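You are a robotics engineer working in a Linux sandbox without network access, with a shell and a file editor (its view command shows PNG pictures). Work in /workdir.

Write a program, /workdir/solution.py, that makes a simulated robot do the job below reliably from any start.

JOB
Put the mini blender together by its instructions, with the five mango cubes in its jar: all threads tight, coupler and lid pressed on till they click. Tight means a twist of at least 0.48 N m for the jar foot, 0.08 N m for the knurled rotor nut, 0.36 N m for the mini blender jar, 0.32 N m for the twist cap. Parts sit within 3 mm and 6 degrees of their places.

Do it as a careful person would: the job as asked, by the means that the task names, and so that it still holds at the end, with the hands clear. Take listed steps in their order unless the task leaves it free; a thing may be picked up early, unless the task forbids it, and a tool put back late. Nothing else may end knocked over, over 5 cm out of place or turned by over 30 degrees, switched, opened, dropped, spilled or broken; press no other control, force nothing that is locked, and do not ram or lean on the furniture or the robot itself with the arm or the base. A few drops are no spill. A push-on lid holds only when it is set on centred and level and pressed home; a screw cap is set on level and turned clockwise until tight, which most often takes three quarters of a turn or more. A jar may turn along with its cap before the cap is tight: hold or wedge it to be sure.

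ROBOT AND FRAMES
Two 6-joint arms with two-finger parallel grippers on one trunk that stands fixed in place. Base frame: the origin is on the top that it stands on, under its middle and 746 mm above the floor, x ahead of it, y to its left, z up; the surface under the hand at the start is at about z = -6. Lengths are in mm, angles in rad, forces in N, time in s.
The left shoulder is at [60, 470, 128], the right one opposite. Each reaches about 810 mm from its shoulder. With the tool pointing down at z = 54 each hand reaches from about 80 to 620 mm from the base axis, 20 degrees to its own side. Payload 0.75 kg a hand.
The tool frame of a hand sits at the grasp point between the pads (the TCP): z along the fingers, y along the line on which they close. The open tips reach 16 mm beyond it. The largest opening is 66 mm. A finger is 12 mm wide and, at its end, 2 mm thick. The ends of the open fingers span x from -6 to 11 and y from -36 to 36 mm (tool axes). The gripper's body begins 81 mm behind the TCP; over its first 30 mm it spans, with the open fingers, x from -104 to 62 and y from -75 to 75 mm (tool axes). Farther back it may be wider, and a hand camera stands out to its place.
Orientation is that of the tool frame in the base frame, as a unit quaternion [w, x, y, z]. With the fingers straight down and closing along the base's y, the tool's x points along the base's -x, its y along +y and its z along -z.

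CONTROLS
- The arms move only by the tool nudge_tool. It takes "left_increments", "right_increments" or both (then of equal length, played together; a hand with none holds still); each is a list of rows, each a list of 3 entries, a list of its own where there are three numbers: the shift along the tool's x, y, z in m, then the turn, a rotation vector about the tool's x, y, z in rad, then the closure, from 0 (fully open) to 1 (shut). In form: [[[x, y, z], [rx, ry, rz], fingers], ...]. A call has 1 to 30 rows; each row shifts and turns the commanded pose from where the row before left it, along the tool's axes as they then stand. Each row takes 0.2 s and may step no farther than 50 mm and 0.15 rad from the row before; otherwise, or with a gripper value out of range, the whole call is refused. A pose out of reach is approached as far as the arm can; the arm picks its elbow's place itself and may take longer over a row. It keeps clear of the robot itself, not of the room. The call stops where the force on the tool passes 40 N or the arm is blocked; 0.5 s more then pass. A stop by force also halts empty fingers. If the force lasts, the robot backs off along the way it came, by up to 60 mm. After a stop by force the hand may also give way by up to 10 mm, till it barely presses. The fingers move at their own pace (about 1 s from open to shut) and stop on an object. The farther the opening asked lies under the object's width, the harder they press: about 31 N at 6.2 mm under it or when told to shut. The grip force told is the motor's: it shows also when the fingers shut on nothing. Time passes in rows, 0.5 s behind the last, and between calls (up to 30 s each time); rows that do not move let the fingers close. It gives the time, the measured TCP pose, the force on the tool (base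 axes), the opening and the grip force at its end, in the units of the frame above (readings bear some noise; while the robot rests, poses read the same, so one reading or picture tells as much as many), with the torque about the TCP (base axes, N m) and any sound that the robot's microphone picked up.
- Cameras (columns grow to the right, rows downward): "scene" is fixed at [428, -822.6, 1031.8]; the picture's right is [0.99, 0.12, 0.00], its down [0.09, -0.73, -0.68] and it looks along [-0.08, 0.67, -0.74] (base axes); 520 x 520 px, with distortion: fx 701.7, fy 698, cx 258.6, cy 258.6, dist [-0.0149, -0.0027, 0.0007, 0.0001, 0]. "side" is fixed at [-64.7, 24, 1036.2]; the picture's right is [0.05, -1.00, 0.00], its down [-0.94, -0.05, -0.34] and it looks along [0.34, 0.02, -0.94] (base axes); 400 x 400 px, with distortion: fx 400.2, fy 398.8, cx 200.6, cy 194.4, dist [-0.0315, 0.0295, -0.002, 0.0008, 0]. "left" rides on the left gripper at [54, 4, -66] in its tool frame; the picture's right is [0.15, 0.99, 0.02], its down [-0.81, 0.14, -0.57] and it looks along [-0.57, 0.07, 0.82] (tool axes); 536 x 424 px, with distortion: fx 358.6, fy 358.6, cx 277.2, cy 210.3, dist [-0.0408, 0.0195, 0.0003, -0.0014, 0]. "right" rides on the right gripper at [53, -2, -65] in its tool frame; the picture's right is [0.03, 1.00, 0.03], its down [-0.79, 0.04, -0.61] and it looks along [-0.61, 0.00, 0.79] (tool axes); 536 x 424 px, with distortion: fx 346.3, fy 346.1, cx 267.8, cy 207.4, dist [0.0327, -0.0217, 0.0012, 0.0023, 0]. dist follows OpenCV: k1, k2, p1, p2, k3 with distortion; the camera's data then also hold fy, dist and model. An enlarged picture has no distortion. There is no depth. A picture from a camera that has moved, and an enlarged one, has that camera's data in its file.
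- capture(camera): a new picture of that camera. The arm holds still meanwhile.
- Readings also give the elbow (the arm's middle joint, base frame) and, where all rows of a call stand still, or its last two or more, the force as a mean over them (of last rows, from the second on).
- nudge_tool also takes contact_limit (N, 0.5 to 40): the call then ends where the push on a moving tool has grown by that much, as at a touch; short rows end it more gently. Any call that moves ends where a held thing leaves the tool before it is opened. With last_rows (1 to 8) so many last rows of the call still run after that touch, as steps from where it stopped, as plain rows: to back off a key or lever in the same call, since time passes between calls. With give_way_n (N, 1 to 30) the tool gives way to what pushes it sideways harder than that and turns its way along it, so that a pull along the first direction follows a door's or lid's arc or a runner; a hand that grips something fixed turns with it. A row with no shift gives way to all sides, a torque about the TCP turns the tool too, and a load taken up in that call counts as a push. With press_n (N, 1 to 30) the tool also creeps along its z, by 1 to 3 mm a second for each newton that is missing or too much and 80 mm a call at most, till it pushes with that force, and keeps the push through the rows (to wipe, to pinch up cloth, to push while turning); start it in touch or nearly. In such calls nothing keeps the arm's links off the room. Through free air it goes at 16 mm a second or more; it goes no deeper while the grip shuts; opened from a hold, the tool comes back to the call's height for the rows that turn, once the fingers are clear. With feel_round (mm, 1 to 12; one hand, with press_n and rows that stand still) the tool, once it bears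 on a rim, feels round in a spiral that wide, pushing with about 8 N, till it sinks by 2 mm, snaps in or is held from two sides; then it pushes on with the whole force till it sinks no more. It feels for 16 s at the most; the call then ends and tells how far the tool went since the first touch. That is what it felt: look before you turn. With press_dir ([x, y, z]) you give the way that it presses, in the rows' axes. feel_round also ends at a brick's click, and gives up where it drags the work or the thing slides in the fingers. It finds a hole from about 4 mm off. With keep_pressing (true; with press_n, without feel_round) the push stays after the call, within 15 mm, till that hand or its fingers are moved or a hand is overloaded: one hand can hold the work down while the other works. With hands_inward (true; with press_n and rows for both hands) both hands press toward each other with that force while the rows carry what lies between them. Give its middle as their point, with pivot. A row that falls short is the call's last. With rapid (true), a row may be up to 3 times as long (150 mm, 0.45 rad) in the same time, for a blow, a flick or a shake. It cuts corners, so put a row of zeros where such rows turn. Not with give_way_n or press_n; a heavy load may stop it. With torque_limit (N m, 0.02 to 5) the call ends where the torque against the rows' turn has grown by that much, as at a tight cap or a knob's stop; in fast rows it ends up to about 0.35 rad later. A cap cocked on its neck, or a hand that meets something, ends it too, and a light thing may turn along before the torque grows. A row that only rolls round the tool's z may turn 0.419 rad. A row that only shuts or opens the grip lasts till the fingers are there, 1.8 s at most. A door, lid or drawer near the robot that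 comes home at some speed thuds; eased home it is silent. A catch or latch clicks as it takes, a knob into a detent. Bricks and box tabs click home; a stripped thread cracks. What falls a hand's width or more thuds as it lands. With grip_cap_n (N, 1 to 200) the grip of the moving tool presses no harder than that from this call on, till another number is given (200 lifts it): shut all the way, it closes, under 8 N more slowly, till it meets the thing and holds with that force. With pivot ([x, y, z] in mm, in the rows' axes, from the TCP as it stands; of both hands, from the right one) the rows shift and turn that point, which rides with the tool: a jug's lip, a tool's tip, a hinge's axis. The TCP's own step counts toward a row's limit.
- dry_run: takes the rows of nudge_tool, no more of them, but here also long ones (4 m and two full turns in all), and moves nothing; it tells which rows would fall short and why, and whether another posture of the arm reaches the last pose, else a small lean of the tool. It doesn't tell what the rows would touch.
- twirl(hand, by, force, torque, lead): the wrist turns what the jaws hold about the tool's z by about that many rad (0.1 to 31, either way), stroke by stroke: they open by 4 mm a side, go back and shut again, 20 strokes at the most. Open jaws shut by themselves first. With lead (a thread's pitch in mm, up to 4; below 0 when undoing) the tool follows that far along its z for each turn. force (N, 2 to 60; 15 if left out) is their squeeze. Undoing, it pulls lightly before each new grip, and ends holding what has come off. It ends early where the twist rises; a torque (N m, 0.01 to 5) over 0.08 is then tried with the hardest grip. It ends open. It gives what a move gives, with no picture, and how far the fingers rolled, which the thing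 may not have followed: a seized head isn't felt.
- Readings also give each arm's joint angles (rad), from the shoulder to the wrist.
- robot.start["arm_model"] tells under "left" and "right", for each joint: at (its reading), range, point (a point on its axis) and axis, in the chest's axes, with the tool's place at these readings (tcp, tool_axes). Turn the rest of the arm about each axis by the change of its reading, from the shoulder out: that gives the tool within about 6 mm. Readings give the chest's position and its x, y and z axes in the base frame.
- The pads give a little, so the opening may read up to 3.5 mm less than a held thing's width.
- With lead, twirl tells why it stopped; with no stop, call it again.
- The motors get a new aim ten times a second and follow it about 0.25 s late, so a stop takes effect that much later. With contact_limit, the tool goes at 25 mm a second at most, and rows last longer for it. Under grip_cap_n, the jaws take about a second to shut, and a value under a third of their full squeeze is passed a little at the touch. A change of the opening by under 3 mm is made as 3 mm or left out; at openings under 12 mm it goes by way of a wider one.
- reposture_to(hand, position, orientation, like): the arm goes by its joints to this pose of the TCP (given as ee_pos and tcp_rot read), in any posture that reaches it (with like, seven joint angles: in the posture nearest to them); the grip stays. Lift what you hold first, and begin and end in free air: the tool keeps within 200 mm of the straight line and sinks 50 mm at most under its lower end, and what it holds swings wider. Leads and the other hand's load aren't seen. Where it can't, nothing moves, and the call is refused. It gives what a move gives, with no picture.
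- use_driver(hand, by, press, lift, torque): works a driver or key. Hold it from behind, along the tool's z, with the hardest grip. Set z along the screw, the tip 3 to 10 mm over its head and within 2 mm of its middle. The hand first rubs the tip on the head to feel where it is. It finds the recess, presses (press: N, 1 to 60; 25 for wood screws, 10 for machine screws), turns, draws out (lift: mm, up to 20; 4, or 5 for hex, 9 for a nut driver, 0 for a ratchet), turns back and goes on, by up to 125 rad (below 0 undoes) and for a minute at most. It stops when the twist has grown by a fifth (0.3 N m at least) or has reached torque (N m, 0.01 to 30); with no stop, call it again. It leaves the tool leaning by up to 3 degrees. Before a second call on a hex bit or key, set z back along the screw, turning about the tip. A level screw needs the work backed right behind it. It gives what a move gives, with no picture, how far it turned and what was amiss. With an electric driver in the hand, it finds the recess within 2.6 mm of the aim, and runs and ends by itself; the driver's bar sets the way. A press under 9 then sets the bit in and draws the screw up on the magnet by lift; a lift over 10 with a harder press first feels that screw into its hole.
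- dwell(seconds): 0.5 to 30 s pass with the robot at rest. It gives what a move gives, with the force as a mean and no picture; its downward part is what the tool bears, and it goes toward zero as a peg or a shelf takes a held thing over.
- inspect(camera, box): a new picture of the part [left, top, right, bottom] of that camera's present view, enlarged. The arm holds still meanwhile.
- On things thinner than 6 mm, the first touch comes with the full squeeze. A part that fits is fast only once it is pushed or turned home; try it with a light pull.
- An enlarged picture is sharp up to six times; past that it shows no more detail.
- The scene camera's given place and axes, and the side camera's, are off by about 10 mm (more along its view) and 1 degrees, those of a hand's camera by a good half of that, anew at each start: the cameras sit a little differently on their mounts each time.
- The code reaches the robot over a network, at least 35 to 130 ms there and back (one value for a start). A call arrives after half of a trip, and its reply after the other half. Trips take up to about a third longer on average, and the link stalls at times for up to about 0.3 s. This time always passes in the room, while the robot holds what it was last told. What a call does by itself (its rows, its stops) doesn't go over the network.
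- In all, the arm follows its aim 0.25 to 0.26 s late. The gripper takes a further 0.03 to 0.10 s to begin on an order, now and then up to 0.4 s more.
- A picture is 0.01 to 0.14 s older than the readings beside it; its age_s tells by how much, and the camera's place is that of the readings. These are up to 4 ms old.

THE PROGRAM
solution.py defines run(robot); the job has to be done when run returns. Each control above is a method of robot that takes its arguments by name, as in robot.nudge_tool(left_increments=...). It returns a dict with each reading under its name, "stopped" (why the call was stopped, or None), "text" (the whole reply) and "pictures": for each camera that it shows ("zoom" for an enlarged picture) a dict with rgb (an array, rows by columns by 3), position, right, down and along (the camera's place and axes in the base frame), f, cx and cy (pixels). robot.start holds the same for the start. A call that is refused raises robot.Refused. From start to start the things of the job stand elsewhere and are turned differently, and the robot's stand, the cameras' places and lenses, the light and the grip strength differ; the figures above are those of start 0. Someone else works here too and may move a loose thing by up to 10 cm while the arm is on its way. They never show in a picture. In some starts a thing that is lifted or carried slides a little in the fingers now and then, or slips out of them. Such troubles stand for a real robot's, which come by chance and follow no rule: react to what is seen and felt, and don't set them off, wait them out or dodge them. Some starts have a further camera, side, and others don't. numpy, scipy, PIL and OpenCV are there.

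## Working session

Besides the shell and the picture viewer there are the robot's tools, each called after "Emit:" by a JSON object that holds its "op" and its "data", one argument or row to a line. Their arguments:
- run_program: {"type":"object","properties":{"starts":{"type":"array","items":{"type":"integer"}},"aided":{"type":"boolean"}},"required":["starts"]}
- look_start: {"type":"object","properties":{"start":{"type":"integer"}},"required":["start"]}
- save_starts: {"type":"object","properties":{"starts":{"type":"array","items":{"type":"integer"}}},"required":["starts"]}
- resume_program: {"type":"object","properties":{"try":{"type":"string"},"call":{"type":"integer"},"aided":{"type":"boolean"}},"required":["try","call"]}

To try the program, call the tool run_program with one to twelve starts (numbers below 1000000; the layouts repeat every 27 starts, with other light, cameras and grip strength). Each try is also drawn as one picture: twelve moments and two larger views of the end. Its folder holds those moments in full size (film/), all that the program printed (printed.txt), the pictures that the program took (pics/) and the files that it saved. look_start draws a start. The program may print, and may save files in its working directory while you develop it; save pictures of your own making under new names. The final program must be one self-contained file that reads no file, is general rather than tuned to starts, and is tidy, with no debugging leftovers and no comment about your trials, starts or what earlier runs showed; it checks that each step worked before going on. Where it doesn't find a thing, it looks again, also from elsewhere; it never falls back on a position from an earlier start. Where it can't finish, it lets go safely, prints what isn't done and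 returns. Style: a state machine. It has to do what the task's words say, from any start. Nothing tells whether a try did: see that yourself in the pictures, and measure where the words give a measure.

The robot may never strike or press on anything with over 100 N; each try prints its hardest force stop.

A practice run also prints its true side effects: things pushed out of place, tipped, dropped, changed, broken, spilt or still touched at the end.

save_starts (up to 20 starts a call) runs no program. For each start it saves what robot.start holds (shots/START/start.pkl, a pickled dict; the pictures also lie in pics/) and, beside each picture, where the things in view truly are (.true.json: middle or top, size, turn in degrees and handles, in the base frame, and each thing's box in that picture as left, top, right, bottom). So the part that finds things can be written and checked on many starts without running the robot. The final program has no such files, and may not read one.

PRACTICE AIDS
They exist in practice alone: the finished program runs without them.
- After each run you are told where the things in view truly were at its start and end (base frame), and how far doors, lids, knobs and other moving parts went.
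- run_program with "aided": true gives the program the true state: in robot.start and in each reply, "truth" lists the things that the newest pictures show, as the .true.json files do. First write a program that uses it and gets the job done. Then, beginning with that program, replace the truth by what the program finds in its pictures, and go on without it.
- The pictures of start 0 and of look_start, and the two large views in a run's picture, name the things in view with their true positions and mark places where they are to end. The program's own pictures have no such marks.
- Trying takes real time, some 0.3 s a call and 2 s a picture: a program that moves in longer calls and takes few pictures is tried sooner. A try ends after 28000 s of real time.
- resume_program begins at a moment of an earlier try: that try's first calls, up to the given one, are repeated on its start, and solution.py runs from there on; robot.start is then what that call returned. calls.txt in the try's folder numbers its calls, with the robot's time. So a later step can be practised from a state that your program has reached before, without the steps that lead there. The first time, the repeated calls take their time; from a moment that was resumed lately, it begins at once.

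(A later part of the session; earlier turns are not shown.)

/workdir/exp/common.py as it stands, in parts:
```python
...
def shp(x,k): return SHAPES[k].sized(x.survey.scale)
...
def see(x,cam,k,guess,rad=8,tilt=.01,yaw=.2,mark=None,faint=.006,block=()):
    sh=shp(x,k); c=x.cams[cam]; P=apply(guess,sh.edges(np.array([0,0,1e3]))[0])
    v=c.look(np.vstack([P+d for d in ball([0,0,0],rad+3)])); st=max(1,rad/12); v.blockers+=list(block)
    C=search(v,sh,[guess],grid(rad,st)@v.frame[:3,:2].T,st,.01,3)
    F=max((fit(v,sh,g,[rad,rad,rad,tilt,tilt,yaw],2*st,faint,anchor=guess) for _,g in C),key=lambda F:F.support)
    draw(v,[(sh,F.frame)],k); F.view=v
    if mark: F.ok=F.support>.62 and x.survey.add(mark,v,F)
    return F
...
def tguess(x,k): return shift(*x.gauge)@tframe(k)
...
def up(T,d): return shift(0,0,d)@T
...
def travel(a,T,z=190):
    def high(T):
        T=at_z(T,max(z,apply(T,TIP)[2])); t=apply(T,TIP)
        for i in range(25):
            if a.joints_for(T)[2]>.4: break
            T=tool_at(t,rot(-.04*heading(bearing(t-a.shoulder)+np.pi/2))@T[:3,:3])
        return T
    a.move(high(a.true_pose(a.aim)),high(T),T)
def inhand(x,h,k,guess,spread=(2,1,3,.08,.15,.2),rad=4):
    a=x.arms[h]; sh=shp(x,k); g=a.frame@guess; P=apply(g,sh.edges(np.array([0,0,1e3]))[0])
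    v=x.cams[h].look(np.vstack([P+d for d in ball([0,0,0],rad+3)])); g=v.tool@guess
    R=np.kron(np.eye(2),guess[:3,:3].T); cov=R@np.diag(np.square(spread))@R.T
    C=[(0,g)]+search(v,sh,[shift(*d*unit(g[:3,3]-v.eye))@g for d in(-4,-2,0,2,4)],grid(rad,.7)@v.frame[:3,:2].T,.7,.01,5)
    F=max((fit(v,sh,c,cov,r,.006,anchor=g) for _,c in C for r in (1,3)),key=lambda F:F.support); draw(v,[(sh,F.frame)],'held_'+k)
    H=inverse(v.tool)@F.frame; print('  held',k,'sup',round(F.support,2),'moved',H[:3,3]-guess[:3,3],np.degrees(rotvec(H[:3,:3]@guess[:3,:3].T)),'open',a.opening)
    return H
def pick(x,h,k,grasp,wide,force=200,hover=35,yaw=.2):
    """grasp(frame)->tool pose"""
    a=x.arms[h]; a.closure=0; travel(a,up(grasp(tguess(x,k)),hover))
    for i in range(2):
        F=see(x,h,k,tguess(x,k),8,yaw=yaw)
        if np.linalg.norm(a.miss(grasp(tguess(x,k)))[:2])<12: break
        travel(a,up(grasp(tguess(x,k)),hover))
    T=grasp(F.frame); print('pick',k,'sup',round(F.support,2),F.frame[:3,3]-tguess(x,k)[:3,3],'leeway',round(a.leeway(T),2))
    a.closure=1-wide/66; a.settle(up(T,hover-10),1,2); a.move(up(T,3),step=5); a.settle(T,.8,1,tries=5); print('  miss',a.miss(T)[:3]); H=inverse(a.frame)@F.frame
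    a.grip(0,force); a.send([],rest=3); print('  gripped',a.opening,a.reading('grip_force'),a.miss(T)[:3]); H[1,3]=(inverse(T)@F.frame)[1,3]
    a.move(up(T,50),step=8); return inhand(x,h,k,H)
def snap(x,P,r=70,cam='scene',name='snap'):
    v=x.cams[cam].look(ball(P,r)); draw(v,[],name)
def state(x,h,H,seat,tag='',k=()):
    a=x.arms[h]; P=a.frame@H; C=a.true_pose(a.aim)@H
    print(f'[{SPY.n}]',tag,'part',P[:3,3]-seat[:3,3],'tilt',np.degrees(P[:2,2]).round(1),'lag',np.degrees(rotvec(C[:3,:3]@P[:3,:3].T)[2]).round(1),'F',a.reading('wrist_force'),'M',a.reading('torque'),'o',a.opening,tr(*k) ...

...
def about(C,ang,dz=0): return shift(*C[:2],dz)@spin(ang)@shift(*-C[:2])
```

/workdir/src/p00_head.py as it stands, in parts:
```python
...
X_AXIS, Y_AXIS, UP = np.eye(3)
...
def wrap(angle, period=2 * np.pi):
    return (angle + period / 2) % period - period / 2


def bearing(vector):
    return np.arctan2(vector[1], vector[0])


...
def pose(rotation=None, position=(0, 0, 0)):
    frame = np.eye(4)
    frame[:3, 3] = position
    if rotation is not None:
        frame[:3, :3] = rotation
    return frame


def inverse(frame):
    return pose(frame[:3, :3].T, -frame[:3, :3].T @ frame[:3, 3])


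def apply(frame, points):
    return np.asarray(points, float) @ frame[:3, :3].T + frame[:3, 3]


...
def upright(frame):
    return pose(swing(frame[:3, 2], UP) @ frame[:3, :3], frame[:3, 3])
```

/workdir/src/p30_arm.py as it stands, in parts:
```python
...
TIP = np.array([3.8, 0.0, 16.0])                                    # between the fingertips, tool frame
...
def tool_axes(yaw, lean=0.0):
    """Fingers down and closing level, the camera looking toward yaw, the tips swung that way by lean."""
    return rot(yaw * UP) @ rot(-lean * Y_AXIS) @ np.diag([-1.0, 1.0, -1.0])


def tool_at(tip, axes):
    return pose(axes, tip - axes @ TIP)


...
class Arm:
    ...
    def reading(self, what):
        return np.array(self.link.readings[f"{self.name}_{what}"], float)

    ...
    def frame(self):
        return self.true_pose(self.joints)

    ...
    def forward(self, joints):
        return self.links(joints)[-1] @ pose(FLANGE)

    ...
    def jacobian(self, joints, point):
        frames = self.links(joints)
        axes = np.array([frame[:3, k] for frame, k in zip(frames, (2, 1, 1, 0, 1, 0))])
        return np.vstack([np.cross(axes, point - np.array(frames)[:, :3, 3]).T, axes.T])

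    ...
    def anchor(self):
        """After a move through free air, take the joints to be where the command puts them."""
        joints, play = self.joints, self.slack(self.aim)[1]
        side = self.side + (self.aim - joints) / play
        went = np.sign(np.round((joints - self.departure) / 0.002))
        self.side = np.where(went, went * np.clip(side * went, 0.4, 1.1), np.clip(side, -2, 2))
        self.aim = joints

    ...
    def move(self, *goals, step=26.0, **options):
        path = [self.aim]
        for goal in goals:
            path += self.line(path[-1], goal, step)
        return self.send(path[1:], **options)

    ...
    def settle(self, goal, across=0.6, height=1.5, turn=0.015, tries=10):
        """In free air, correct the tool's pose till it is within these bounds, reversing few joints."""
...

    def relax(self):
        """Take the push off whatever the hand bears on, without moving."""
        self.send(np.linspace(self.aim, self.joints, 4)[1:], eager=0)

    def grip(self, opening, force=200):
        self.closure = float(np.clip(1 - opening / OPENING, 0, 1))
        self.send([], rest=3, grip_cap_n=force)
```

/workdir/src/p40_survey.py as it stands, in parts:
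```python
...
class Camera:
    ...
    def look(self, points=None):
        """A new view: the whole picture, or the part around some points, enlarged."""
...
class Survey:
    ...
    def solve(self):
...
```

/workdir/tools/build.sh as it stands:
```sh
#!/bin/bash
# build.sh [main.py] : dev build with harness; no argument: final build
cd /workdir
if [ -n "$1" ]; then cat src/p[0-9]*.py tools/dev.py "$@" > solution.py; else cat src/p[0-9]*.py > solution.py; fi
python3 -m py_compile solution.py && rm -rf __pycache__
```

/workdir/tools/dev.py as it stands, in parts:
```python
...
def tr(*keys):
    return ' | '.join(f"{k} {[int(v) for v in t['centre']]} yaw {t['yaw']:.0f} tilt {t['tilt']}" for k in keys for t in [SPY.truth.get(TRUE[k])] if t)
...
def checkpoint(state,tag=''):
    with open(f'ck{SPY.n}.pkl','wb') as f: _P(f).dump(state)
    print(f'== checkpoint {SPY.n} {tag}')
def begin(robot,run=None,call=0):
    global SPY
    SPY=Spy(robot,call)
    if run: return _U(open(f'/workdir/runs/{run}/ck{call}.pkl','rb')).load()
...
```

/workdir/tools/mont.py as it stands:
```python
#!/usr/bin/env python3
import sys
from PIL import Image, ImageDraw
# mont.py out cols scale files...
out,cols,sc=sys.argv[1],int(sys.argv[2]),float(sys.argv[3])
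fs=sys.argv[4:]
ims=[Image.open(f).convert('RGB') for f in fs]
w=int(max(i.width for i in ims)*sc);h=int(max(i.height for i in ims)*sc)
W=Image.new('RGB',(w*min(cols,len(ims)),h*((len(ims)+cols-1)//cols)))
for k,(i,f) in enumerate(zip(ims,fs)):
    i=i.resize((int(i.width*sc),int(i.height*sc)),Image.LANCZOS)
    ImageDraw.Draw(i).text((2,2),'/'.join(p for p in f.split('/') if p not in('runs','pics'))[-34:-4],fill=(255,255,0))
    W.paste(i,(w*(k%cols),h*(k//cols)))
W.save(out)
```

```bash
cd /workdir
python3 - <<'E'
s=open('src/p30_arm.py').read()
s=s.replace("    def relax(self","""    def load(self):
        \"\"\"The force (N) and torque (N m) at the fingertips, trusting each joint as far as its friction allows.\"\"\"
        joints = self.joints + self.errors[:6]
        tool = self.forward(joints)
        scale = np.array([1e-3, 1e-3, 1e-3, 1, 1, 1])
        told = np.r_[self.reading("wrist_force"), self.reading("torque")] * scale
        torques = self.jacobian(joints, apply(tool, -self.lengths[2] * UP)).T @ told / FRICTION
        rates = self.jacobian(joints, apply(tool, TIP)).T * scale / FRICTION[:, None]
        return np.linalg.solve(rates.T @ rates + np.diag([30, 30, 50, 0.3, 0.3, 3]) ** 0 * np.diag(1 / np.square([30, 30, 50, 0.3, 0.3, 3])), rates.T @ torques)

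    def twist(self, centre):
        \"\"\"The torque (N m) with which the work resists a clockwise turn about an upright axis.\"\"\"
        load = self.load()
        return load[5] + np.cross(apply(self.frame, TIP) - centre, load[:3])[2] / 1000

    def relax(self""".replace("np.diag([30, 30, 50, 0.3, 0.3, 3]) ** 0 * ",""))
s=s.replace("STILL = ","FRICTION = np.array([0.25, 1.5, 1.0, 0.09, 0.25, 0.035])             # N m, from the shoulder out\nSTILL = ")
open('src/p30_arm.py','w').write(s)
s=open('exp/common.py').read()
s=s.replace("""'F',a.reading('wrist_force'),'M',a.reading('torque'),""","""'F',a.load()[:3].round(1),'M',a.load()[3:],'TW',round(a.twist(seat[:3,3]),2),""")
open('exp/common.py','w').write(s)
E
cat > exp/e9.py <<'E'
def run(robot):
    x=begin(robot,'016_start34',127); h='left'; a=x.arms[h]; s=x.survey.scale
    H,seat=x.H,x.seat; C=seat[:3,3]; T=seat@inverse(H)
    def go(t,d,eager): a.move(about(C,-np.radians(t),d)@T,eager=eager); state(x,h,H,seat,t,['foot','base']); print('        lead',1000*(a.aim-a.joints),'tau',a.jacobian(a.joints,apply(a.read_pose,-200*UP)).T@np.r_[a.reading('wrist_force')/1000,a.reading('torque')])
    for t in (0,20,40,50,60,70,80,90,100,110,120,130): go(t,-20,1000)
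    a.relax(); state(x,h,H,seat,'relax',['foot','base']); a.grip(20); a.anchor(); a.move(up(a.frame,40)); checkpoint(x,'foot tight')
E
tools/build.sh exp/common.py exp/e9.py
```

```text
(no output)
```

Emit:
{"op": "resume_program", "data": {
  "try": "016_start34",
  "call": 127,
  "aided": true
}}

```text
start 34: the program ran to its end; ended at 223 s after 15 calls; force stops 0; side effects: none; picture: runs/017_start34/film.png
truly, at the start (base frame, mm): mini blender base middle [294.0, -11.0, 39.0], turned 177.0 degrees; four-winged rotor middle [276.0, 337.0, 2.0], turned 75.0 degrees; sealing ring middle [427.0, 283.0, 20.0], turned 52.0 degrees; mango cube middle [159.0, -295.0, 12.0], turned 159.0 degrees; mango cube middle [176.0, -244.0, 12.0], turned -73.0 degrees; mango cube middle [216.0, -302.0, 12.0], turned 142.0 degrees; mango cube middle [225.0, -244.0, 12.0], turned -2.0 degrees; mango cube middle [54.0, -276.0, 1.0], turned -156.0 degrees; drive coupler middle [250.0, 180.0, 2.0], turned -131.0 degrees; jar foot middle [408.0, 184.0, 19.0], turned -74.0 degrees; knurled rotor nut middle [263.0, 254.0, 2.0], turned -76.0 degrees; mini blender jar middle [354.0, -190.0, 60.0], turned 122.0 degrees; mini blender lid middle [209.0, -168.0, 10.0], turned 120.0 degrees; twist cap middle [342.0, -320.0, 8.0], turned 164.0 degrees; mini blender leaflet middle [547.0, -38.0, 114.0], turned -99.0 degrees; blender jar tray middle [263.0, -228.0, -3.0], turned -95.0 degrees
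truly, at the end (base frame, mm): mini blender base middle [289.0, -9.0, 39.0], turned 154.0 degrees; four-winged rotor middle [276.0, 337.0, 2.0], turned 75.0 degrees; mango cube middle [159.0, -295.0, 12.0], turned 159.0 degrees; mango cube middle [176.0, -244.0, 12.0], turned -73.0 degrees; mango cube middle [216.0, -302.0, 12.0], turned 142.0 degrees; mango cube middle [225.0, -244.0, 12.0], turned -2.0 degrees; mango cube middle [54.0, -276.0, 1.0], turned -156.0 degrees; drive coupler middle [289.0, -9.0, 84.0], turned 173.0 degrees; jar foot middle [289.0, -9.0, 101.0], turned 148.0 degrees; knurled rotor nut middle [263.0, 254.0, 2.0], turned -76.0 degrees; mini blender jar middle [354.0, -190.0, 60.0], turned 122.0 degrees; mini blender lid middle [209.0, -168.0, 10.0], turned 120.0 degrees; twist cap middle [342.0, -320.0, 8.0], turned 164.0 degrees; blender jar tray middle [263.0, -228.0, -3.0], turned -95.0 degrees; mini blender leaflet middle [547.0, -38.0, 114.0], turned -99.0 degrees; small fruit board middle [211.0, -283.0, -2.0], turned 85.0 degrees
-0.24] tilt [-0.7  2.1] lag 0.2 F [ 0.7  0.9 17.6] M [-0.14  0.2   0.01] TW 0.06 o 3.0 foot [294, -11, 102] yaw -159 tilt 0 | base [294, -11, 39] yaw 178 tilt 0
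        lead [ -2.51  46.09 -17.37   7.27   9.2   -6.06] tau [  0.76 -10.93  -4.57  -0.02  -0.09  -0.01]
[133] 70 part [ 0.91 -0.44 -0.63] tilt [-0.7  1.9] lag -0.9 F [-0.   2.4 18.4] M [-0.12  0.22  0.1 ] TW 0.17 o 3.0 foot [294, -11, 102] yaw -166 tilt 0 | base [294, -11, 39] yaw 178 tilt 0
        lead [ -4.32  46.18 -19.14   5.22   7.26  12.01] tau [  0.82 -10.66  -5.06  -0.     0.31  -0.13]
[134] 80 part [ 1.78  0.21 -0.47] tilt [-0.6  1.7] lag -2.2 F [-1.2  2.9 18.6] M [ 0.05 -0.08  0.31] TW 0.36 o 3.3 foot [294, -11, 101] yaw -173 tilt 0 | base [294, -11, 39] yaw 178 tilt 0
        lead [-7.65 40.95 -9.08  5.02 -1.06 30.98] tau [  0.47 -10.22  -5.36   0.24   0.55  -0.36]
[135] 90 part [ 3.98  1.53 -0.76] tilt [-0.6  1.5] lag -3.0 F [-0.5  1.8 18.3] M [-0.    0.    0.39] TW 0.41 o 3.8 foot [294, -11, 101] yaw -179 tilt 0 | base [294, -10, 39] yaw 178 tilt 0
        lead [-12.17  33.53   3.82   2.86  -9.76  40.05] tau [  0.63 -10.62  -5.1    0.16   0.26  -0.41]
[136] 100 part [ 7.51  2.77 -1.54] tilt [-1.1  2. ] lag -4.0 F [-0.6  2.7  9.3] M [-0.05  0.13  0.48] TW 0.52 o 4.8 foot [294, -10, 101] yaw 177 tilt 0 | base [294, -10, 39] yaw 177 tilt 0
        lead [-18.08  53.11 -34.64  -1.43  21.57  52.15] tau [ 0.88 -4.56 -2.97  0.09  0.51 -0.52]
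[137] 110 part [10.31  2.69 -1.67] tilt [-1.4  2.2] lag -4.5 F [1.5 2.1 7. ] M [-0.19  0.4   0.53] TW 0.62 o 5.7 foot [294, -10, 101] yaw 172 tilt 0 | base [294, -10, 39] yaw 177 tilt 0
        lead [-21.61  46.86 -22.78  -4.18  20.6   56.37] tau [ 1.92 -3.65 -2.27  0.09  0.17 -0.56]
[138] 120 part [ 7.24  0.42 -2.66] tilt [-1.3  2. ] lag -3.5 F [-0.4  0.4  5.7] M [ 0.06 -0.08  0.46] TW 0.45 o 5.5 foot [292, -11, 101] yaw 161 tilt 0 | base [292, -11, 39] yaw 167 tilt 0
        lead [-13.19  33.95  -2.24  -5.56   9.15  48.19] tau [ 0.29 -2.63 -2.18  0.14  0.07 -0.46]
[139] 130 part [ 4.13  0.08 -3.17] tilt [-1.2  1.6] lag -2.8 F [-0.6  1.6  5.6] M [0.03 0.01 0.44] TW 0.42 o 5.3 foot [290, -10, 101] yaw 150 tilt 0 | base [290, -10, 39] yaw 156 tilt 0
        lead [-6.58 30.94  0.99 -6.44  2.71 41.87] tau [ 0.46 -2.   -2.27  0.09  0.36 -0.47]
[140] relax part [ 0.88  0.65 -3.28] tilt [-1.2  1.8] lag -1.3 F [-0.4 -0.7 -3.1] M [ 0.13 -0.25  0.35] TW 0.33 o 4.5 foot [289, -9, 101] yaw 148 tilt 0 | base [289, -9, 39] yaw 154 tilt 0
== checkpoint 142 foot tight
```

```bash
cd /workdir && head -14 runs/017_start34/printed.txt
```

```text
[128] 0 part [ 1.68 -2.79  2.24] tilt [-1.   2.1] lag 1.3 F [-0.8  1.9 22.1] M [ 0.06 -0.07 -0.23] TW -0.15 o 3.2 foot [294, -11, 102] yaw -103 tilt 0 | base [294, -11, 39] yaw 178 tilt 0
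        lead [ -1.84  33.14  14.74   4.65  -7.21 -24.32] tau [ -0.11 -11.46  -6.58   0.15   0.35   0.21]
[129] 20 part [ 1.01 -2.21  1.44] tilt [-0.9  1.8] lag 0.7 F [-0.2  2.6 18.4] M [-0.09  0.12 -0.16] TW -0.05 o 3.1 foot [294, -11, 102] yaw -121 tilt 0 | base [294, -11, 39] yaw 178 tilt 0
        lead [ -0.21  31.06  16.19   2.44 -12.57 -12.07] tau [  0.56 -10.51  -4.8    0.09   0.36   0.13]
[130] 40 part [ 0.29 -2.07  0.51] tilt [-0.8  2. ] lag 0.7 F [-0.7 -0.1 19.5] M [ 0.03 -0.12 -0.11] TW -0.12 o 3.1 foot [294, -11, 102] yaw -141 tilt 0 | base [294, -11, 39] yaw 178 tilt 0
        lead [ -0.47  37.5    1.24   5.67  -1.5  -11.81] tau [ -0.45 -12.07  -5.02  -0.02  -0.15   0.12]
[131] 50 part [ 0.59 -1.66  0.09] tilt [-0.8  2.1] lag 0.1 F [ 0.2  0.4 18.6] M [-0.05  0.04 -0.01] TW 0.01 o 3.0 foot [294, -11, 102] yaw -149 tilt 0 | base [294, -11, 39] yaw 178 tilt 0
        lead [ -1.52  43.36 -10.93   5.05   6.18  -3.29] tau [  0.27 -11.53  -4.84   0.02  -0.14   0.02]
[132] 60 part [ 0.47 -1.24 -0.24] tilt [-0.7  2.1] lag 0.2 F [ 0.7  0.9 17.6] M [-0.14  0.2   0.01] TW 0.06 o 3.0 foot [294, -11, 102] yaw -159 tilt 0 | base [294, -11, 39] yaw 178 tilt 0
        lead [ -2.51  46.09 -17.37   7.27   9.2   -6.06] tau [  0.76 -10.93  -4.57  -0.02  -0.09  -0.01]
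[133] 70 part [ 0.91 -0.44 -0.63] tilt [-0.7  1.9] lag -0.9 F [-0.   2.4 18.4] M [-0.12  0.22  0.1 ] TW 0.17 o 3.0 foot [294, -11, 102] yaw -166 tilt 0 | base [294, -11, 39] yaw 178 tilt 0
        lead [ -4.32  46.18 -19.14   5.22   7.26  12.01] tau [  0.82 -10.66  -5.06  -0.     0.31  -0.13]
[134] 80 part [ 1.78  0.21 -0.47] tilt [-0.6  1.7] lag -2.2 F [-1.2  2.9 18.6] M [ 0.05 -0.08  0.31] TW 0.36 o 3.3 foot [294, -11, 101] yaw -173 tilt 0 | base [294, -11, 39] yaw 178 tilt 0
        lead [-7.65 40.95 -9.08  5.02 -1.06 30.98] tau [  0.47 -10.22  -5.36   0.24   0.55  -0.36]
```

```bash
cd /workdir
cat > exp/e10.py <<'E'
def run(robot):
    x=begin(robot,'017_start34',142); h='left'; a=x.arms[h]; s=x.survey.scale
    g=tguess(x,'foot'); C=g[:3,3]; az=bearing(C-a.shoulder)
    a.closure=1-52/66; a.move(tool_at(C+[0,0,75],tool_axes(az+1))); F=see(x,h,'foot',g,8,yaw=1e-4); seat=F.frame; C=seat[:3,3]; print(F.support,C-g[:3,3],C-x.at['base'][:3,3])
    T=tool_at(C+[0,0,25*s],tool_axes(az+1)); H=inverse(T)@seat; a.move(up(T,4),step=6); a.settle(T,1,1); state(x,h,H,seat,'in',['foot','base'])
    a.grip(66); state(x,h,H,seat,'open',['foot','base']); print(a.reading('grip_force')); snap(x,C,70,'side')
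    for t in (0,5,10,15,20,25,30,40,50,60,70): a.move(about(C,-np.radians(t),-22)@T,step=4); state(x,h,H,seat,t,['foot','base'])
    a.relax(); state(x,h,H,seat,'relax',['foot','base']); a.grip(50); a.anchor(); a.move(up(a.frame,40))
E
tools/build.sh exp/common.py exp/e10.py
```

```text
(no output)
```

Emit:
{"op": "resume_program", "data": {
  "try": "017_start34",
  "call": 142,
  "aided": true
}}

```text
start 34: the program ran to its end; ended at 256 s after 23 calls; force stops 0; side effects: none; picture: runs/018_start34/film.png
truly, at the start (base frame, mm): mini blender base middle [294.0, -11.0, 39.0], turned 177.0 degrees; four-winged rotor middle [276.0, 337.0, 2.0], turned 75.0 degrees; sealing ring middle [427.0, 283.0, 20.0], turned 52.0 degrees; mango cube middle [159.0, -295.0, 12.0], turned 159.0 degrees; mango cube middle [176.0, -244.0, 12.0], turned -73.0 degrees; mango cube middle [216.0, -302.0, 12.0], turned 142.0 degrees; mango cube middle [225.0, -244.0, 12.0], turned -2.0 degrees; mango cube middle [54.0, -276.0, 1.0], turned -156.0 degrees; drive coupler middle [250.0, 180.0, 2.0], turned -131.0 degrees; jar foot middle [408.0, 184.0, 19.0], turned -74.0 degrees; knurled rotor nut middle [263.0, 254.0, 2.0], turned -76.0 degrees; mini blender jar middle [354.0, -190.0, 60.0], turned 122.0 degrees; mini blender lid middle [209.0, -168.0, 10.0], turned 120.0 degrees; twist cap middle [342.0, -320.0, 8.0], turned 164.0 degrees; mini blender leaflet middle [547.0, -38.0, 114.0], turned -99.0 degrees; blender jar tray middle [263.0, -228.0, -3.0], turned -95.0 degrees
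truly, at the end (base frame, mm): mini blender base middle [299.0, -12.0, 39.0], turned 127.0 degrees; four-winged rotor middle [276.0, 337.0, 2.0], turned 75.0 degrees; sealing ring middle [427.0, 283.0, 20.0], turned 52.0 degrees; mango cube middle [159.0, -295.0, 12.0], turned 159.0 degrees; mango cube middle [176.0, -244.0, 12.0], turned -73.0 degrees; mango cube middle [216.0, -302.0, 12.0], turned 142.0 degrees; mango cube middle [225.0, -244.0, 12.0], turned -2.0 degrees; mango cube middle [54.0, -276.0, 1.0], turned -156.0 degrees; jar foot middle [299.0, -12.0, 101.0], turned 121.0 degrees; knurled rotor nut middle [263.0, 254.0, 2.0], turned -76.0 degrees; mini blender jar middle [354.0, -190.0, 60.0], turned 122.0 degrees; mini blender lid middle [209.0, -168.0, 10.0], turned 120.0 degrees; twist cap middle [342.0, -320.0, 8.0], turned 164.0 degrees; mini blender leaflet middle [547.0, -38.0, 114.0], turned -99.0 degrees; blender jar tray middle [263.0, -228.0, -3.0], turned -95.0 degrees; blender parts tray middle [341.0, 243.0, 4.0], turned -103.0 degrees
, 101] yaw 148 tilt 0 | base [289, -9, 39] yaw 154 tilt 0
[150] open part [-0.38  0.23  0.38] tilt [-0.2  0. ] lag 0.0 F [ 1.1 -0.3 -4.3] M [-0.07  0.14 -0.03] TW -0.03 o 62.1 foot [289, -9, 101] yaw 148 tilt 0 | base [289, -9, 39] yaw 154 tilt 0
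0.0
[152] 0 part [ 0.22 -0.91  0.88] tilt [-0.9  1.3] lag -0.2 F [-1.5  4.8 18.8] M [ 0.23 -0.42  0.07] TW 0.06 o 62.8 foot [289, -9, 101] yaw 148 tilt 0 | base [289, -9, 39] yaw 154 tilt 0
[153] 5 part [ 2.81 -0.65  0.77] tilt [-1.   1.6] lag -1.7 F [ 0.9  1.5 16. ] M [-0.11  0.11  0.22] TW 0.22 o 62.8 foot [292, -9, 101] yaw 145 tilt 0 | base [292, -9, 39] yaw 151 tilt 0
[154] 10 part [5.45 0.16 0.94] tilt [-0.9  1.6] lag -3.8 F [-0.2  0.7 13.7] M [ 0.11 -0.34  0.54] TW 0.54 o 62.7 foot [294, -8, 101] yaw 142 tilt 0 | base [294, -8, 39] yaw 148 tilt 0
[155] 15 part [ 8.34 -0.21  0.85] tilt [-1.1  1.8] lag -5.0 F [ 0.2  2.2 13.9] M [ 0.   -0.03  0.68] TW 0.69 o 62.8 foot [297, -8, 101] yaw 139 tilt 0 | base [297, -8, 39] yaw 144 tilt 0
[156] 20 part [ 9.56 -0.39  1.26] tilt [-1.3  1.9] lag -5.4 F [ 0.8  1.6 10.6] M [-0.22  0.34  0.73] TW 0.74 o 63.2 foot [298, -9, 101] yaw 136 tilt 0 | base [298, -9, 39] yaw 141 tilt 0
[157] 25 part [10.3  -0.93  1.84] tilt [-1.4  2.1] lag -5.6 F [ 1.3  1.9 12.6] M [-0.07  0.09  0.81] TW 0.83 o 63.6 foot [299, -9, 101] yaw 133 tilt 0 | base [299, -9, 39] yaw 139 tilt 0
[158] 30 part [10.17 -1.34  1.48] tilt [-1.1  2.3] lag -3.0 F [ 1.3  1.3 10.8] M [-0.2   0.33  0.33] TW 0.35 o 64.5 foot [299, -10, 101] yaw 132 tilt 0 | base [299, -10, 39] yaw 138 tilt 0
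[159] 40 part [10.62 -1.65  1.81] tilt [-1.3  2.1] lag -4.8 F [ 1.   0.4 12. ] M [-0.15  0.18  0.65] TW 0.65 o 64.6 foot [299, -10, 101] yaw 129 tilt 0 | base [299, -10, 39] yaw 135 tilt 0
[160] 50 part [11.54 -3.23  2.48] tilt [-1.5  2.7] lag -4.8 F [ 0.4  1.9 11.2] M [-0.08  0.16  0.61] TW 0.63 o 64.5 foot [300, -11, 101] yaw 125 tilt 0 | base [300, -11, 39] yaw 131 tilt 0
[161] 60 part [11.22 -3.93  2.35] tilt [-1.5  2.9] lag -3.4 F [ 1.4  0.8 10.8] M [-0.2   0.35  0.43] TW 0.44 o 64.7 foot [299, -12, 101] yaw 122 tilt 0 | base [299, -12, 39] yaw 127 tilt 0
[162] 70 part [10.54 -3.51  1.38] tilt [-1.5  2.7] lag -5.3 F [1.2 1.5 9.6] M [-0.19  0.4   0.68] TW 0.7 o 64.8 foot [299, -12, 101] yaw 121 tilt 0 | base [299, -12, 39] yaw 127 tilt 0
[163] relax part [10.56 -3.62  2.37] tilt [-1.6  2.8] lag 0.0 F [ 1.2 -0.9 -5. ] M [-0.07  0.1   0.05] TW 0.04 o 65.4 foot [299, -12, 101] yaw 121 tilt 0 | base [299, -12, 39] yaw 127 tilt 0
```

```bash
cd /workdir
cat >> exp/common.py <<'E'
def down(a,P,z,roll=0,lean=0): return tool_at(P[:3,3]+[0,0,z],tool_axes(bearing(P[:3,3]-a.shoulder)+roll,lean))
def bring(x,h,k,H,on,z,T,hover,near):
    a=x.arms[h]; s=x.survey.scale; B=tguess(x,on)
    def goal(B): return pose(upright(T@H)[:3,:3],B[:3,3]+[0,0,z*s])
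    travel(a,up(goal(B),hover)@inverse(H),apply(up(goal(B),hover)@inverse(H),TIP)[2]+5)
    H=inhand(x,h,k,H); F=see(x,h,on,B,8,yaw=1e-4,block=[(shp(x,k),a.frame@H)]); print(on,F.support,F.share,F.frame[:3,3]-B[:3,3]); B=F.frame; x.at[on]=B
    seat=goal(B); T=seat@inverse(H); a.move(up(T,near+1),step=6); print('settled',a.settle(up(T,near))); x.H=H; x.seat=seat
    return H,seat,T
E
cat > exp/e11.py <<'E'
def run(robot):
    x=begin(robot,'017_start34',142); h='left'; a=x.arms[h]; s=x.survey.scale
    def g(P):
        az=bearing(P[:3,3]-a.shoulder); return down(a,P,5,wrap(bearing(P[:3,0])-az,np.pi))
    H=pick(x,h,'rotor',g,32)
    H,seat,T=bring(x,h,'rotor',H,'foot',25,down(a,tguess(x,'foot'),0),50,29); checkpoint(x,'rotor over')
    for d in (26,23,20,15,10,5,2,0,-3):
        a.move(up(T,d),step=2); state(x,h,H,seat,d,['rotor'])
    a.relax(); a.grip(30); a.move(up(T,40),step=6); see(x,h,'rotor',seat,5); print(tr('rotor','foot')); checkpoint(x,'rotor on')
    H=pick(x,h,'nut',lambda P:down(a,P,3),34,yaw=1e-4)
    H,seat,T=bring(x,h,'nut',H,'foot',40.4,down(a,tguess(x,'foot'),0,2.6),35,14); checkpoint(x,'nut over')
    for d in (11,9,7,5,3,0):
        a.move(up(T,d),step=2); state(x,h,H,seat,d,['nut'])
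    checkpoint(x,'nut on')
E
tools/build.sh exp/common.py exp/e11.py
```

```text
(no output)
```

Emit:
{"op": "resume_program", "data": {
  "try": "017_start34",
  "call": 142,
  "aided": true
}}

```text
start 34: the program crashed; ended at 274 s after 32 calls; force stops 1, the hardest at 49 N; side effects: mb foot is still touched; picture: runs/019_start34/film.png
truly, at the start (base frame, mm): mini blender base middle [294.0, -11.0, 39.0], turned 177.0 degrees; four-winged rotor middle [276.0, 337.0, 2.0], turned 75.0 degrees; sealing ring middle [427.0, 283.0, 20.0], turned 52.0 degrees; mango cube middle [159.0, -295.0, 12.0], turned 159.0 degrees; mango cube middle [176.0, -244.0, 12.0], turned -73.0 degrees; mango cube middle [216.0, -302.0, 12.0], turned 142.0 degrees; mango cube middle [225.0, -244.0, 12.0], turned -2.0 degrees; mango cube middle [54.0, -276.0, 1.0], turned -156.0 degrees; drive coupler middle [250.0, 180.0, 2.0], turned -131.0 degrees; jar foot middle [408.0, 184.0, 19.0], turned -74.0 degrees; knurled rotor nut middle [263.0, 254.0, 2.0], turned -76.0 degrees; mini blender jar middle [354.0, -190.0, 60.0], turned 122.0 degrees; mini blender lid middle [209.0, -168.0, 10.0], turned 120.0 degrees; twist cap middle [342.0, -320.0, 8.0], turned 164.0 degrees; mini blender leaflet middle [547.0, -38.0, 114.0], turned -99.0 degrees; blender jar tray middle [263.0, -228.0, -3.0], turned -95.0 degrees
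truly, at the end (base frame, mm): mini blender base middle [267.0, 7.0, 63.0], turned 153.0 degrees; four-winged rotor middle [339.0, 313.0, 2.0], turned 72.0 degrees; sealing ring middle [427.0, 283.0, 20.0], turned 52.0 degrees; mango cube middle [159.0, -295.0, 12.0], turned 159.0 degrees; mango cube middle [176.0, -244.0, 12.0], turned -73.0 degrees; mango cube middle [216.0, -302.0, 12.0], turned 142.0 degrees; mango cube middle [225.0, -244.0, 12.0], turned -2.0 degrees; mango cube middle [54.0, -276.0, 1.0], turned -156.0 degrees; jar foot middle [270.0, 3.0, 126.0], turned 147.0 degrees; knurled rotor nut middle [263.0, 254.0, 2.0], turned -76.0 degrees; mini blender jar middle [354.0, -190.0, 60.0], turned 122.0 degrees; mini blender lid middle [209.0, -168.0, 10.0], turned 120.0 degrees; twist cap middle [342.0, -320.0, 8.0], turned 164.0 degrees; mini blender leaflet middle [547.0, -38.0, 114.0], turned -99.0 degrees; blender jar tray middle [263.0, -228.0, -3.0], turned -95.0 degrees; blender parts tray middle [341.0, 243.0, 4.0], turned -103.0 degrees
d 0.0 25.4 [-0.01  0.22  0.59]
  held rotor sup 0.42 moved [-1.84 -1.06 -3.15] [-0.54  2.55 -0.85] open 0.0
  held rotor sup 0.63 moved [ 0.09 -2.35  2.37] [-3.44  2.19 -1.72] open 0.0
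foot 0.8309863214345697 0.5560538116591929 [-2.87 -0.92  1.19]
settled True
== checkpoint 159 rotor over
[160] 26 part [ 0.82  0.6  22.97] tilt [-0.   0.1] lag -0.3 F [ 0.3  0.1 -1.3] M [-0.02  0.14 -0.01] TW -0.01 o 0.0 rotor [339, 313, 2] yaw 72 tilt 0
[161] 23 part [ 1.15  0.08 22.87] tilt [-0.1  0.1] lag -0.2 F [0.1 1.  0.7] M [-0.05  0.17 -0.01] TW -0.0 o 0.0 rotor [339, 313, 2] yaw 72 tilt 0
[162] 20 part [ 1.24 -0.07 20.07] tilt [-0.2  0.3] lag -0.3 F [ 0.2 -0.7  0.2] M [ 0.   -0.02  0.05] TW 0.05 o 0.0 rotor [339, 313, 2] yaw 72 tilt 0
[163] 15 part [ 1.3   1.04 13.77] tilt [-0.1  0.1] lag 0.1 F [-0.3  1.1  3.7] M [ 0.04 -0.01 -0.02] TW -0.01 o 0.0 rotor [339, 313, 2] yaw 72 tilt 0
[164] 10 part [2.49 1.79 9.48] tilt [-0.2  0. ] lag 0.0 F [1.6 0.1 2.8] M [-0.1   0.14  0.01] TW 0.0 o 0.0 rotor [339, 313, 2] yaw 72 tilt 0
[165] 5 part [3.27 1.64 7.58] tilt [-0.2  0.2] lag -0.1 F [0.1 1.6 4.8] M [ 0.    0.04 -0.03] TW -0.02 o 0.0 rotor [339, 313, 2] yaw 72 tilt 0
[166] 2 part [4.05 1.84 5.58] tilt [-0.2  0.2] lag -0.2 F [0.7 2.1 4.5] M [-0.11  0.21 -0.04] TW -0.03 o 0.0 rotor [339, 313, 2] yaw 72 tilt 0
[167] 0 part [4.65 1.33 4.58] tilt [-0.2  0.2] lag -0.3 F [0.9 1.9 5.9] M [-0.11  0.23  0.01] TW 0.02 o 0.0 rotor [339, 313, 2] yaw 72 tilt 0
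[168] -3 part [5.98 1.59 1.09] tilt [-0.4  0.3] lag -0.5 F [0.9 2.1 6.3] M [-0.11  0.26 -0.05] TW -0.03 o 0.0 rotor [339, 313, 2] yaw 72 tilt 0
rotor [339, 313, 2] yaw 72 tilt 0 | foot [275, -11, 130] yaw 147 tilt 2
== checkpoint 172 rotor on
   [173] nudge_tool: stopped in row 6 (left hand): the force on the tool passed its limit at 49 N (the readings are from after the stop); the commanded pose is now the measured one 
Traceback (most recent call last):
  File "solution.py", line 911, in run
    H=pick(x,h,'nut',lambda P:down(a,P,3),34,yaw=1e-4)
  File "solution.py", line 877, in pick
    F=see(x,h,k,tguess(x,k),8,yaw=yaw)
  File "solution.py", line 820, in see
    F=max((fit(v,sh,g,[rad,rad,rad,tilt,tilt,yaw],2*st,faint,anchor=guess) for _,g in C),key=lambda F:F.support)
ValueError: max() iterable argument is empty
```

```bash
cd /workdir && head -14 runs/019_start34/printed.txt; python3 tools/mont.py /tmp/a.png 5 0.5 runs/019_start34/fits/*
```

```text
pick rotor sup 0.92 [-7.54 -0.88 -0.46] leeway 0.43
  miss [0.08 0.39 0.58]
  gripped 0.0 25.4 [-0.01  0.22  0.59]
  held rotor sup 0.42 moved [-1.84 -1.06 -3.15] [-0.54  2.55 -0.85] open 0.0
  held rotor sup 0.63 moved [ 0.09 -2.35  2.37] [-3.44  2.19 -1.72] open 0.0
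foot 0.8309863214345697 0.5560538116591929 [-2.87 -0.92  1.19]
settled True
== checkpoint 159 rotor over
[160] 26 part [ 0.82  0.6  22.97] tilt [-0.   0.1] lag -0.3 F [ 0.3  0.1 -1.3] M [-0.02  0.14 -0.01] TW -0.01 o 0.0 rotor [339, 313, 2] yaw 72 tilt 0
[161] 23 part [ 1.15  0.08 22.87] tilt [-0.1  0.1] lag -0.2 F [0.1 1.  0.7] M [-0.05  0.17 -0.01] TW -0.0 o 0.0 rotor [339, 313, 2] yaw 72 tilt 0
[162] 20 part [ 1.24 -0.07 20.07] tilt [-0.2  0.3] lag -0.3 F [ 0.2 -0.7  0.2] M [ 0.   -0.02  0.05] TW 0.05 o 0.0 rotor [339, 313, 2] yaw 72 tilt 0
[163] 15 part [ 1.3   1.04 13.77] tilt [-0.1  0.1] lag 0.1 F [-0.3  1.1  3.7] M [ 0.04 -0.01 -0.02] TW -0.01 o 0.0 rotor [339, 313, 2] yaw 72 tilt 0
[164] 10 part [2.49 1.79 9.48] tilt [-0.2  0. ] lag 0.0 F [1.6 0.1 2.8] M [-0.1   0.14  0.01] TW 0.0 o 0.0 rotor [339, 313, 2] yaw 72 tilt 0
[165] 5 part [3.27 1.64 7.58] tilt [-0.2  0.2] lag -0.1 F [0.1 1.6 4.8] M [ 0.    0.04 -0.03] TW -0.02 o 0.0 rotor [339, 313, 2] yaw 72 tilt 0
```

View /tmp/a.png

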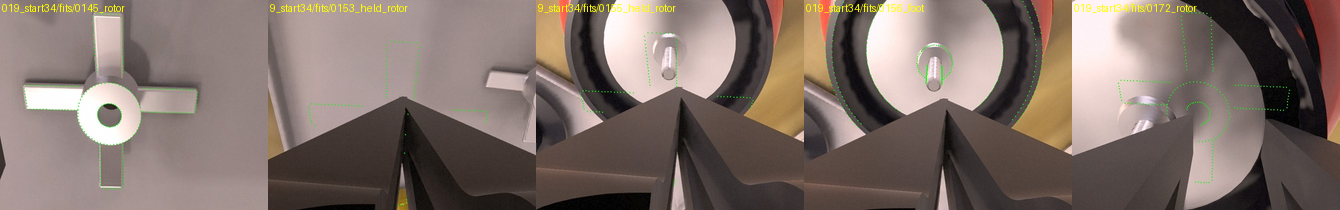

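```bash
cd /workdir; python3 - <<'E'
s=open('exp/common.py').read()
s=s.replace("    a.move(up(T,50),step=8); return inhand","""    if a.opening<.4 or np.linalg.norm((F.frame-tguess(x,k))[:3,3])>25:
        a.grip(wide); a.move(up(T,80)); x.cams['side'].look(); return pick(x,h,k,grasp,wide,force,hover,yaw)
    a.move(up(T,50),step=8); return inhand""")
open('exp/common.py','w').write(s)
E
tools/build.sh exp/common.py exp/e11.py
```

```text
(no output)
```

Emit:
{"op": "resume_program", "data": {
  "try": "017_start34",
  "call": 142,
  "aided": true
}}

```text
start 34: the program ran to its end; ended at 331 s after 78 calls; force stops 0; side effects: mb nut is still touched; picture: runs/020_start34/film.png
truly, at the start (base frame, mm): mini blender base middle [294.0, -11.0, 39.0], turned 177.0 degrees; four-winged rotor middle [276.0, 337.0, 2.0], turned 75.0 degrees; sealing ring middle [427.0, 283.0, 20.0], turned 52.0 degrees; mango cube middle [159.0, -295.0, 12.0], turned 159.0 degrees; mango cube middle [176.0, -244.0, 12.0], turned -73.0 degrees; mango cube middle [216.0, -302.0, 12.0], turned 142.0 degrees; mango cube middle [225.0, -244.0, 12.0], turned -2.0 degrees; mango cube middle [54.0, -276.0, 1.0], turned -156.0 degrees; drive coupler middle [250.0, 180.0, 2.0], turned -131.0 degrees; jar foot middle [408.0, 184.0, 19.0], turned -74.0 degrees; knurled rotor nut middle [263.0, 254.0, 2.0], turned -76.0 degrees; mini blender jar middle [354.0, -190.0, 60.0], turned 122.0 degrees; mini blender lid middle [209.0, -168.0, 10.0], turned 120.0 degrees; twist cap middle [342.0, -320.0, 8.0], turned 164.0 degrees; mini blender leaflet middle [547.0, -38.0, 114.0], turned -99.0 degrees; blender jar tray middle [263.0, -228.0, -3.0], turned -95.0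 degrees
truly, at the end (base frame, mm): mini blender base middle [288.0, -9.0, 39.0], turned 154.0 degrees; four-winged rotor middle [288.0, -9.0, 111.0], turned 112.0 degrees; sealing ring middle [431.0, 286.0, 20.0], turned 52.0 degrees; mango cube middle [159.0, -295.0, 12.0], turned 159.0 degrees; mango cube middle [176.0, -244.0, 12.0], turned -73.0 degrees; mango cube middle [216.0, -302.0, 12.0], turned 142.0 degrees; mango cube middle [225.0, -244.0, 12.0], turned -2.0 degrees; mango cube middle [54.0, -276.0, 1.0], turned -156.0 degrees; jar foot middle [288.0, -9.0, 101.0], turned 148.0 degrees; knurled rotor nut middle [290.0, -11.0, 135.0], turned 63.0 degrees; mini blender jar middle [354.0, -190.0, 60.0], turned 122.0 degrees; mini blender lid middle [209.0, -168.0, 10.0], turned 120.0 degrees; twist cap middle [342.0, -320.0, 8.0], turned 164.0 degrees; mini blender leaflet middle [547.0, -38.0, 114.0], turned -99.0 degrees; blender jar tray middle [263.0, -228.0, -3.0], turned -95.0 degrees; blender parts tray middle [344.0, 247.0, 4.0], turned -104.0 degrees
 ] TW -0.0 o 16.3 rotor [289, -10, 138] yaw 115 tilt 1
[183] 20 part [-0.65 -0.15 23.25] tilt [-0.1  0.1] lag 0.1 F [-0.1  0.2 -1.8] M [ 0.05 -0.   -0.03] TW -0.03 o 16.3 rotor [289, -10, 134] yaw 115 tilt 1
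[184] 15 part [-0.85 -0.14 18.65] tilt [-0.1  0.1] lag 0.1 F [ 0.9  1.3 -1.6] M [-0.08  0.28 -0.04] TW -0.04 o 16.3 rotor [289, -10, 129] yaw 115 tilt 1
[185] 10 part [-0.42 -0.   14.38] tilt [-0.2 -0. ] lag 0.1 F [ 0.1  0.9 -0.5] M [ 0.01  0.11 -0.08] TW -0.08 o 16.3 rotor [289, -10, 125] yaw 115 tilt 1
[186] 5 part [-0.73 -0.    7.98] tilt [-0.2 -0. ] lag 0.0 F [ 0.9  1.2 -0.9] M [-0.07  0.28 -0.02] TW -0.02 o 16.3 rotor [289, -10, 118] yaw 115 tilt 1
[187] 2 part [-0.43  0.31  4.78] tilt [-0.2 -0. ] lag 0.1 F [ 0.9  1.1 -1.5] M [-0.09  0.28  0.  ] TW 0.0 o 16.3 rotor [289, -10, 115] yaw 115 tilt 1
[188] 0 part [-0.33  0.11  2.98] tilt [-0.2 -0. ] lag 0.1 F [ 0.3  1.3 -0.7] M [-0.04  0.21  0.01] TW 0.01 o 16.3 rotor [289, -10, 113] yaw 115 tilt 1
[189] -3 part [-0.22  0.05  0.82] tilt [-0.3  0.5] lag 0.0 F [ 0.6 -0.5  0.7] M [ 0.02 -0.01  0.02] TW 0.02 o 16.3 rotor [289, -10, 111] yaw 115 tilt 1
rotor [289, -10, 111] yaw 115 tilt 0 | foot [289, -9, 101] yaw 148 tilt 0
== checkpoint 193 rotor on
pick nut sup 0.81 [-5.52 -0.22 -4.28] leeway 0.49
  miss [-0.42  0.98 -1.58]
  gripped 16.8 33.2 [ 2.16  5.11 -1.77]
  held nut sup 0.88 moved [-2.14  0.26 -1.34] [ 0.4  -0.94 -0.  ] open 16.8
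  held nut sup 0.91 moved [ 0.3  -0.2  -0.14] [0.56 0.91 0.05] open 16.8
foot 0.8055627452591905 0.5089686098654709 [-2.76 -0.51  1.5 ]
settled True
== checkpoint 214 nut over
[215] 11 part [ 0.76 -0.24 11.6 ] tilt [-0.2  0.1] lag -0.3 F [-0.3  0.6 -3.1] M [0.02 0.09 0.  ] TW 0.0 o 16.8 nut [290, -11, 141] yaw 63 tilt 1
[216] 9 part [ 0.69 -0.16 10.11] tilt [-0.3  0.2] lag -0.2 F [ 0.4  0.7 -2.5] M [-0.03  0.19  0.04] TW 0.04 o 16.8 nut [290, -11, 140] yaw 63 tilt 1
[217] 7 part [0.59 0.04 8.01] tilt [-0.3  0.2] lag -0.2 F [ 0.9  1.1 -1.6] M [-0.09  0.31  0.  ] TW 0.0 o 16.8 nut [290, -11, 138] yaw 63 tilt 1
[218] 5 part [ 0.82 -0.49  7.63] tilt [-0.3  0.3] lag -0.2 F [-0.2  0.5 -2.7] M [-0.01  0.14 -0.01] TW -0.01 o 16.8 nut [290, -11, 137] yaw 63 tilt 1
[219] 3 part [0.6  0.15 4.91] tilt [-0.3  0.2] lag -0.2 F [-0.1  0.7 -1.5] M [-0.    0.15  0.02] TW 0.02 o 16.8 nut [290, -10, 135] yaw 63 tilt 1
[220] 0 part [ 0.75 -0.15  4.93] tilt [-0.4  0.5] lag -0.2 F [-0.2  0.7  0.9] M [ 0.01  0.11 -0.02] TW -0.02 o 16.8 nut [290, -11, 135] yaw 63 tilt 1
== checkpoint 220 nut on
```

```bash
cd /workdir && head -21 runs/020_start34/printed.txt; python3 tools/mont.py /tmp/a.png 5 0.5 runs/020_start34/fits/*
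```

```text
pick rotor sup 0.9 [-7.59 -0.94 -0.59] leeway 0.42
  miss [ 0.05  0.21 -0.59]
  gripped 6.6 32.6 [ 0.42 -0.23  0.42]
pick rotor sup 0.93 [-7.47  0.24 -0.83] leeway 0.45
  miss [0.62 0.54 0.09]
  gripped 16.3 32.8 [0.76 0.63 0.11]
  held rotor sup 0.9 moved [ 0.52  0.38 -0.94] [-0.67  0.4  -0.26] open 16.3
  held rotor sup 0.9 moved [ 0.45 -0.36 -0.6 ] [1.09 0.45 0.33] open 16.3
foot 0.7598630954184586 0.5067264573991032 [-2.65 -1.07  1.22]
settled True
== checkpoint 180 rotor over
[181] 26 part [-0.4   0.01 27.01] tilt [-0.   0.3] lag 0.2 F [ 0.3  0.3 -0.1] M [-0.    0.01  0.04] TW 0.04 o 16.3 rotor [289, -10, 138] yaw 115 tilt 1
[182] 23 part [-0.4   0.01 27.01] tilt [-0.   0.3] lag 0.2 F [ 0.3 -0.5 -0.7] M [ 0.02 -0.07 -0.  ] TW -0.0 o 16.3 rotor [289, -10, 138] yaw 115 tilt 1
[183] 20 part [-0.65 -0.15 23.25] tilt [-0.1  0.1] lag 0.1 F [-0.1  0.2 -1.8] M [ 0.05 -0.   -0.03] TW -0.03 o 16.3 rotor [289, -10, 134] yaw 115 tilt 1
[184] 15 part [-0.85 -0.14 18.65] tilt [-0.1  0.1] lag 0.1 F [ 0.9  1.3 -1.6] M [-0.08  0.28 -0.04] TW -0.04 o 16.3 rotor [289, -10, 129] yaw 115 tilt 1
[185] 10 part [-0.42 -0.   14.38] tilt [-0.2 -0. ] lag 0.1 F [ 0.1  0.9 -0.5] M [ 0.01  0.11 -0.08] TW -0.08 o 16.3 rotor [289, -10, 125] yaw 115 tilt 1
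[186] 5 part [-0.73 -0.    7.98] tilt [-0.2 -0. ] lag 0.0 F [ 0.9  1.2 -0.9] M [-0.07  0.28 -0.02] TW -0.02 o 16.3 rotor [289, -10, 118] yaw 115 tilt 1
[187] 2 part [-0.43  0.31  4.78] tilt [-0.2 -0. ] lag 0.1 F [ 0.9  1.1 -1.5] M [-0.09  0.28  0.  ] TW 0.0 o 16.3 rotor [289, -10, 115] yaw 115 tilt 1
[188] 0 part [-0.33  0.11  2.98] tilt [-0.2 -0. ] lag 0.1 F [ 0.3  1.3 -0.7] M [-0.04  0.21  0.01] TW 0.01 o 16.3 rotor [289, -10, 113] yaw 115 tilt 1
[189] -3 part [-0.22  0.05  0.82] tilt [-0.3  0.5] lag 0.0 F [ 0.6 -0.5  0.7] M [ 0.02 -0.01  0.02] TW 0.02 o 16.3 rotor [289, -10, 111] yaw 115 tilt 1
rotor [289, -10, 111] yaw 115 tilt 0 | foot [289, -9, 101] yaw 148 tilt 0
```

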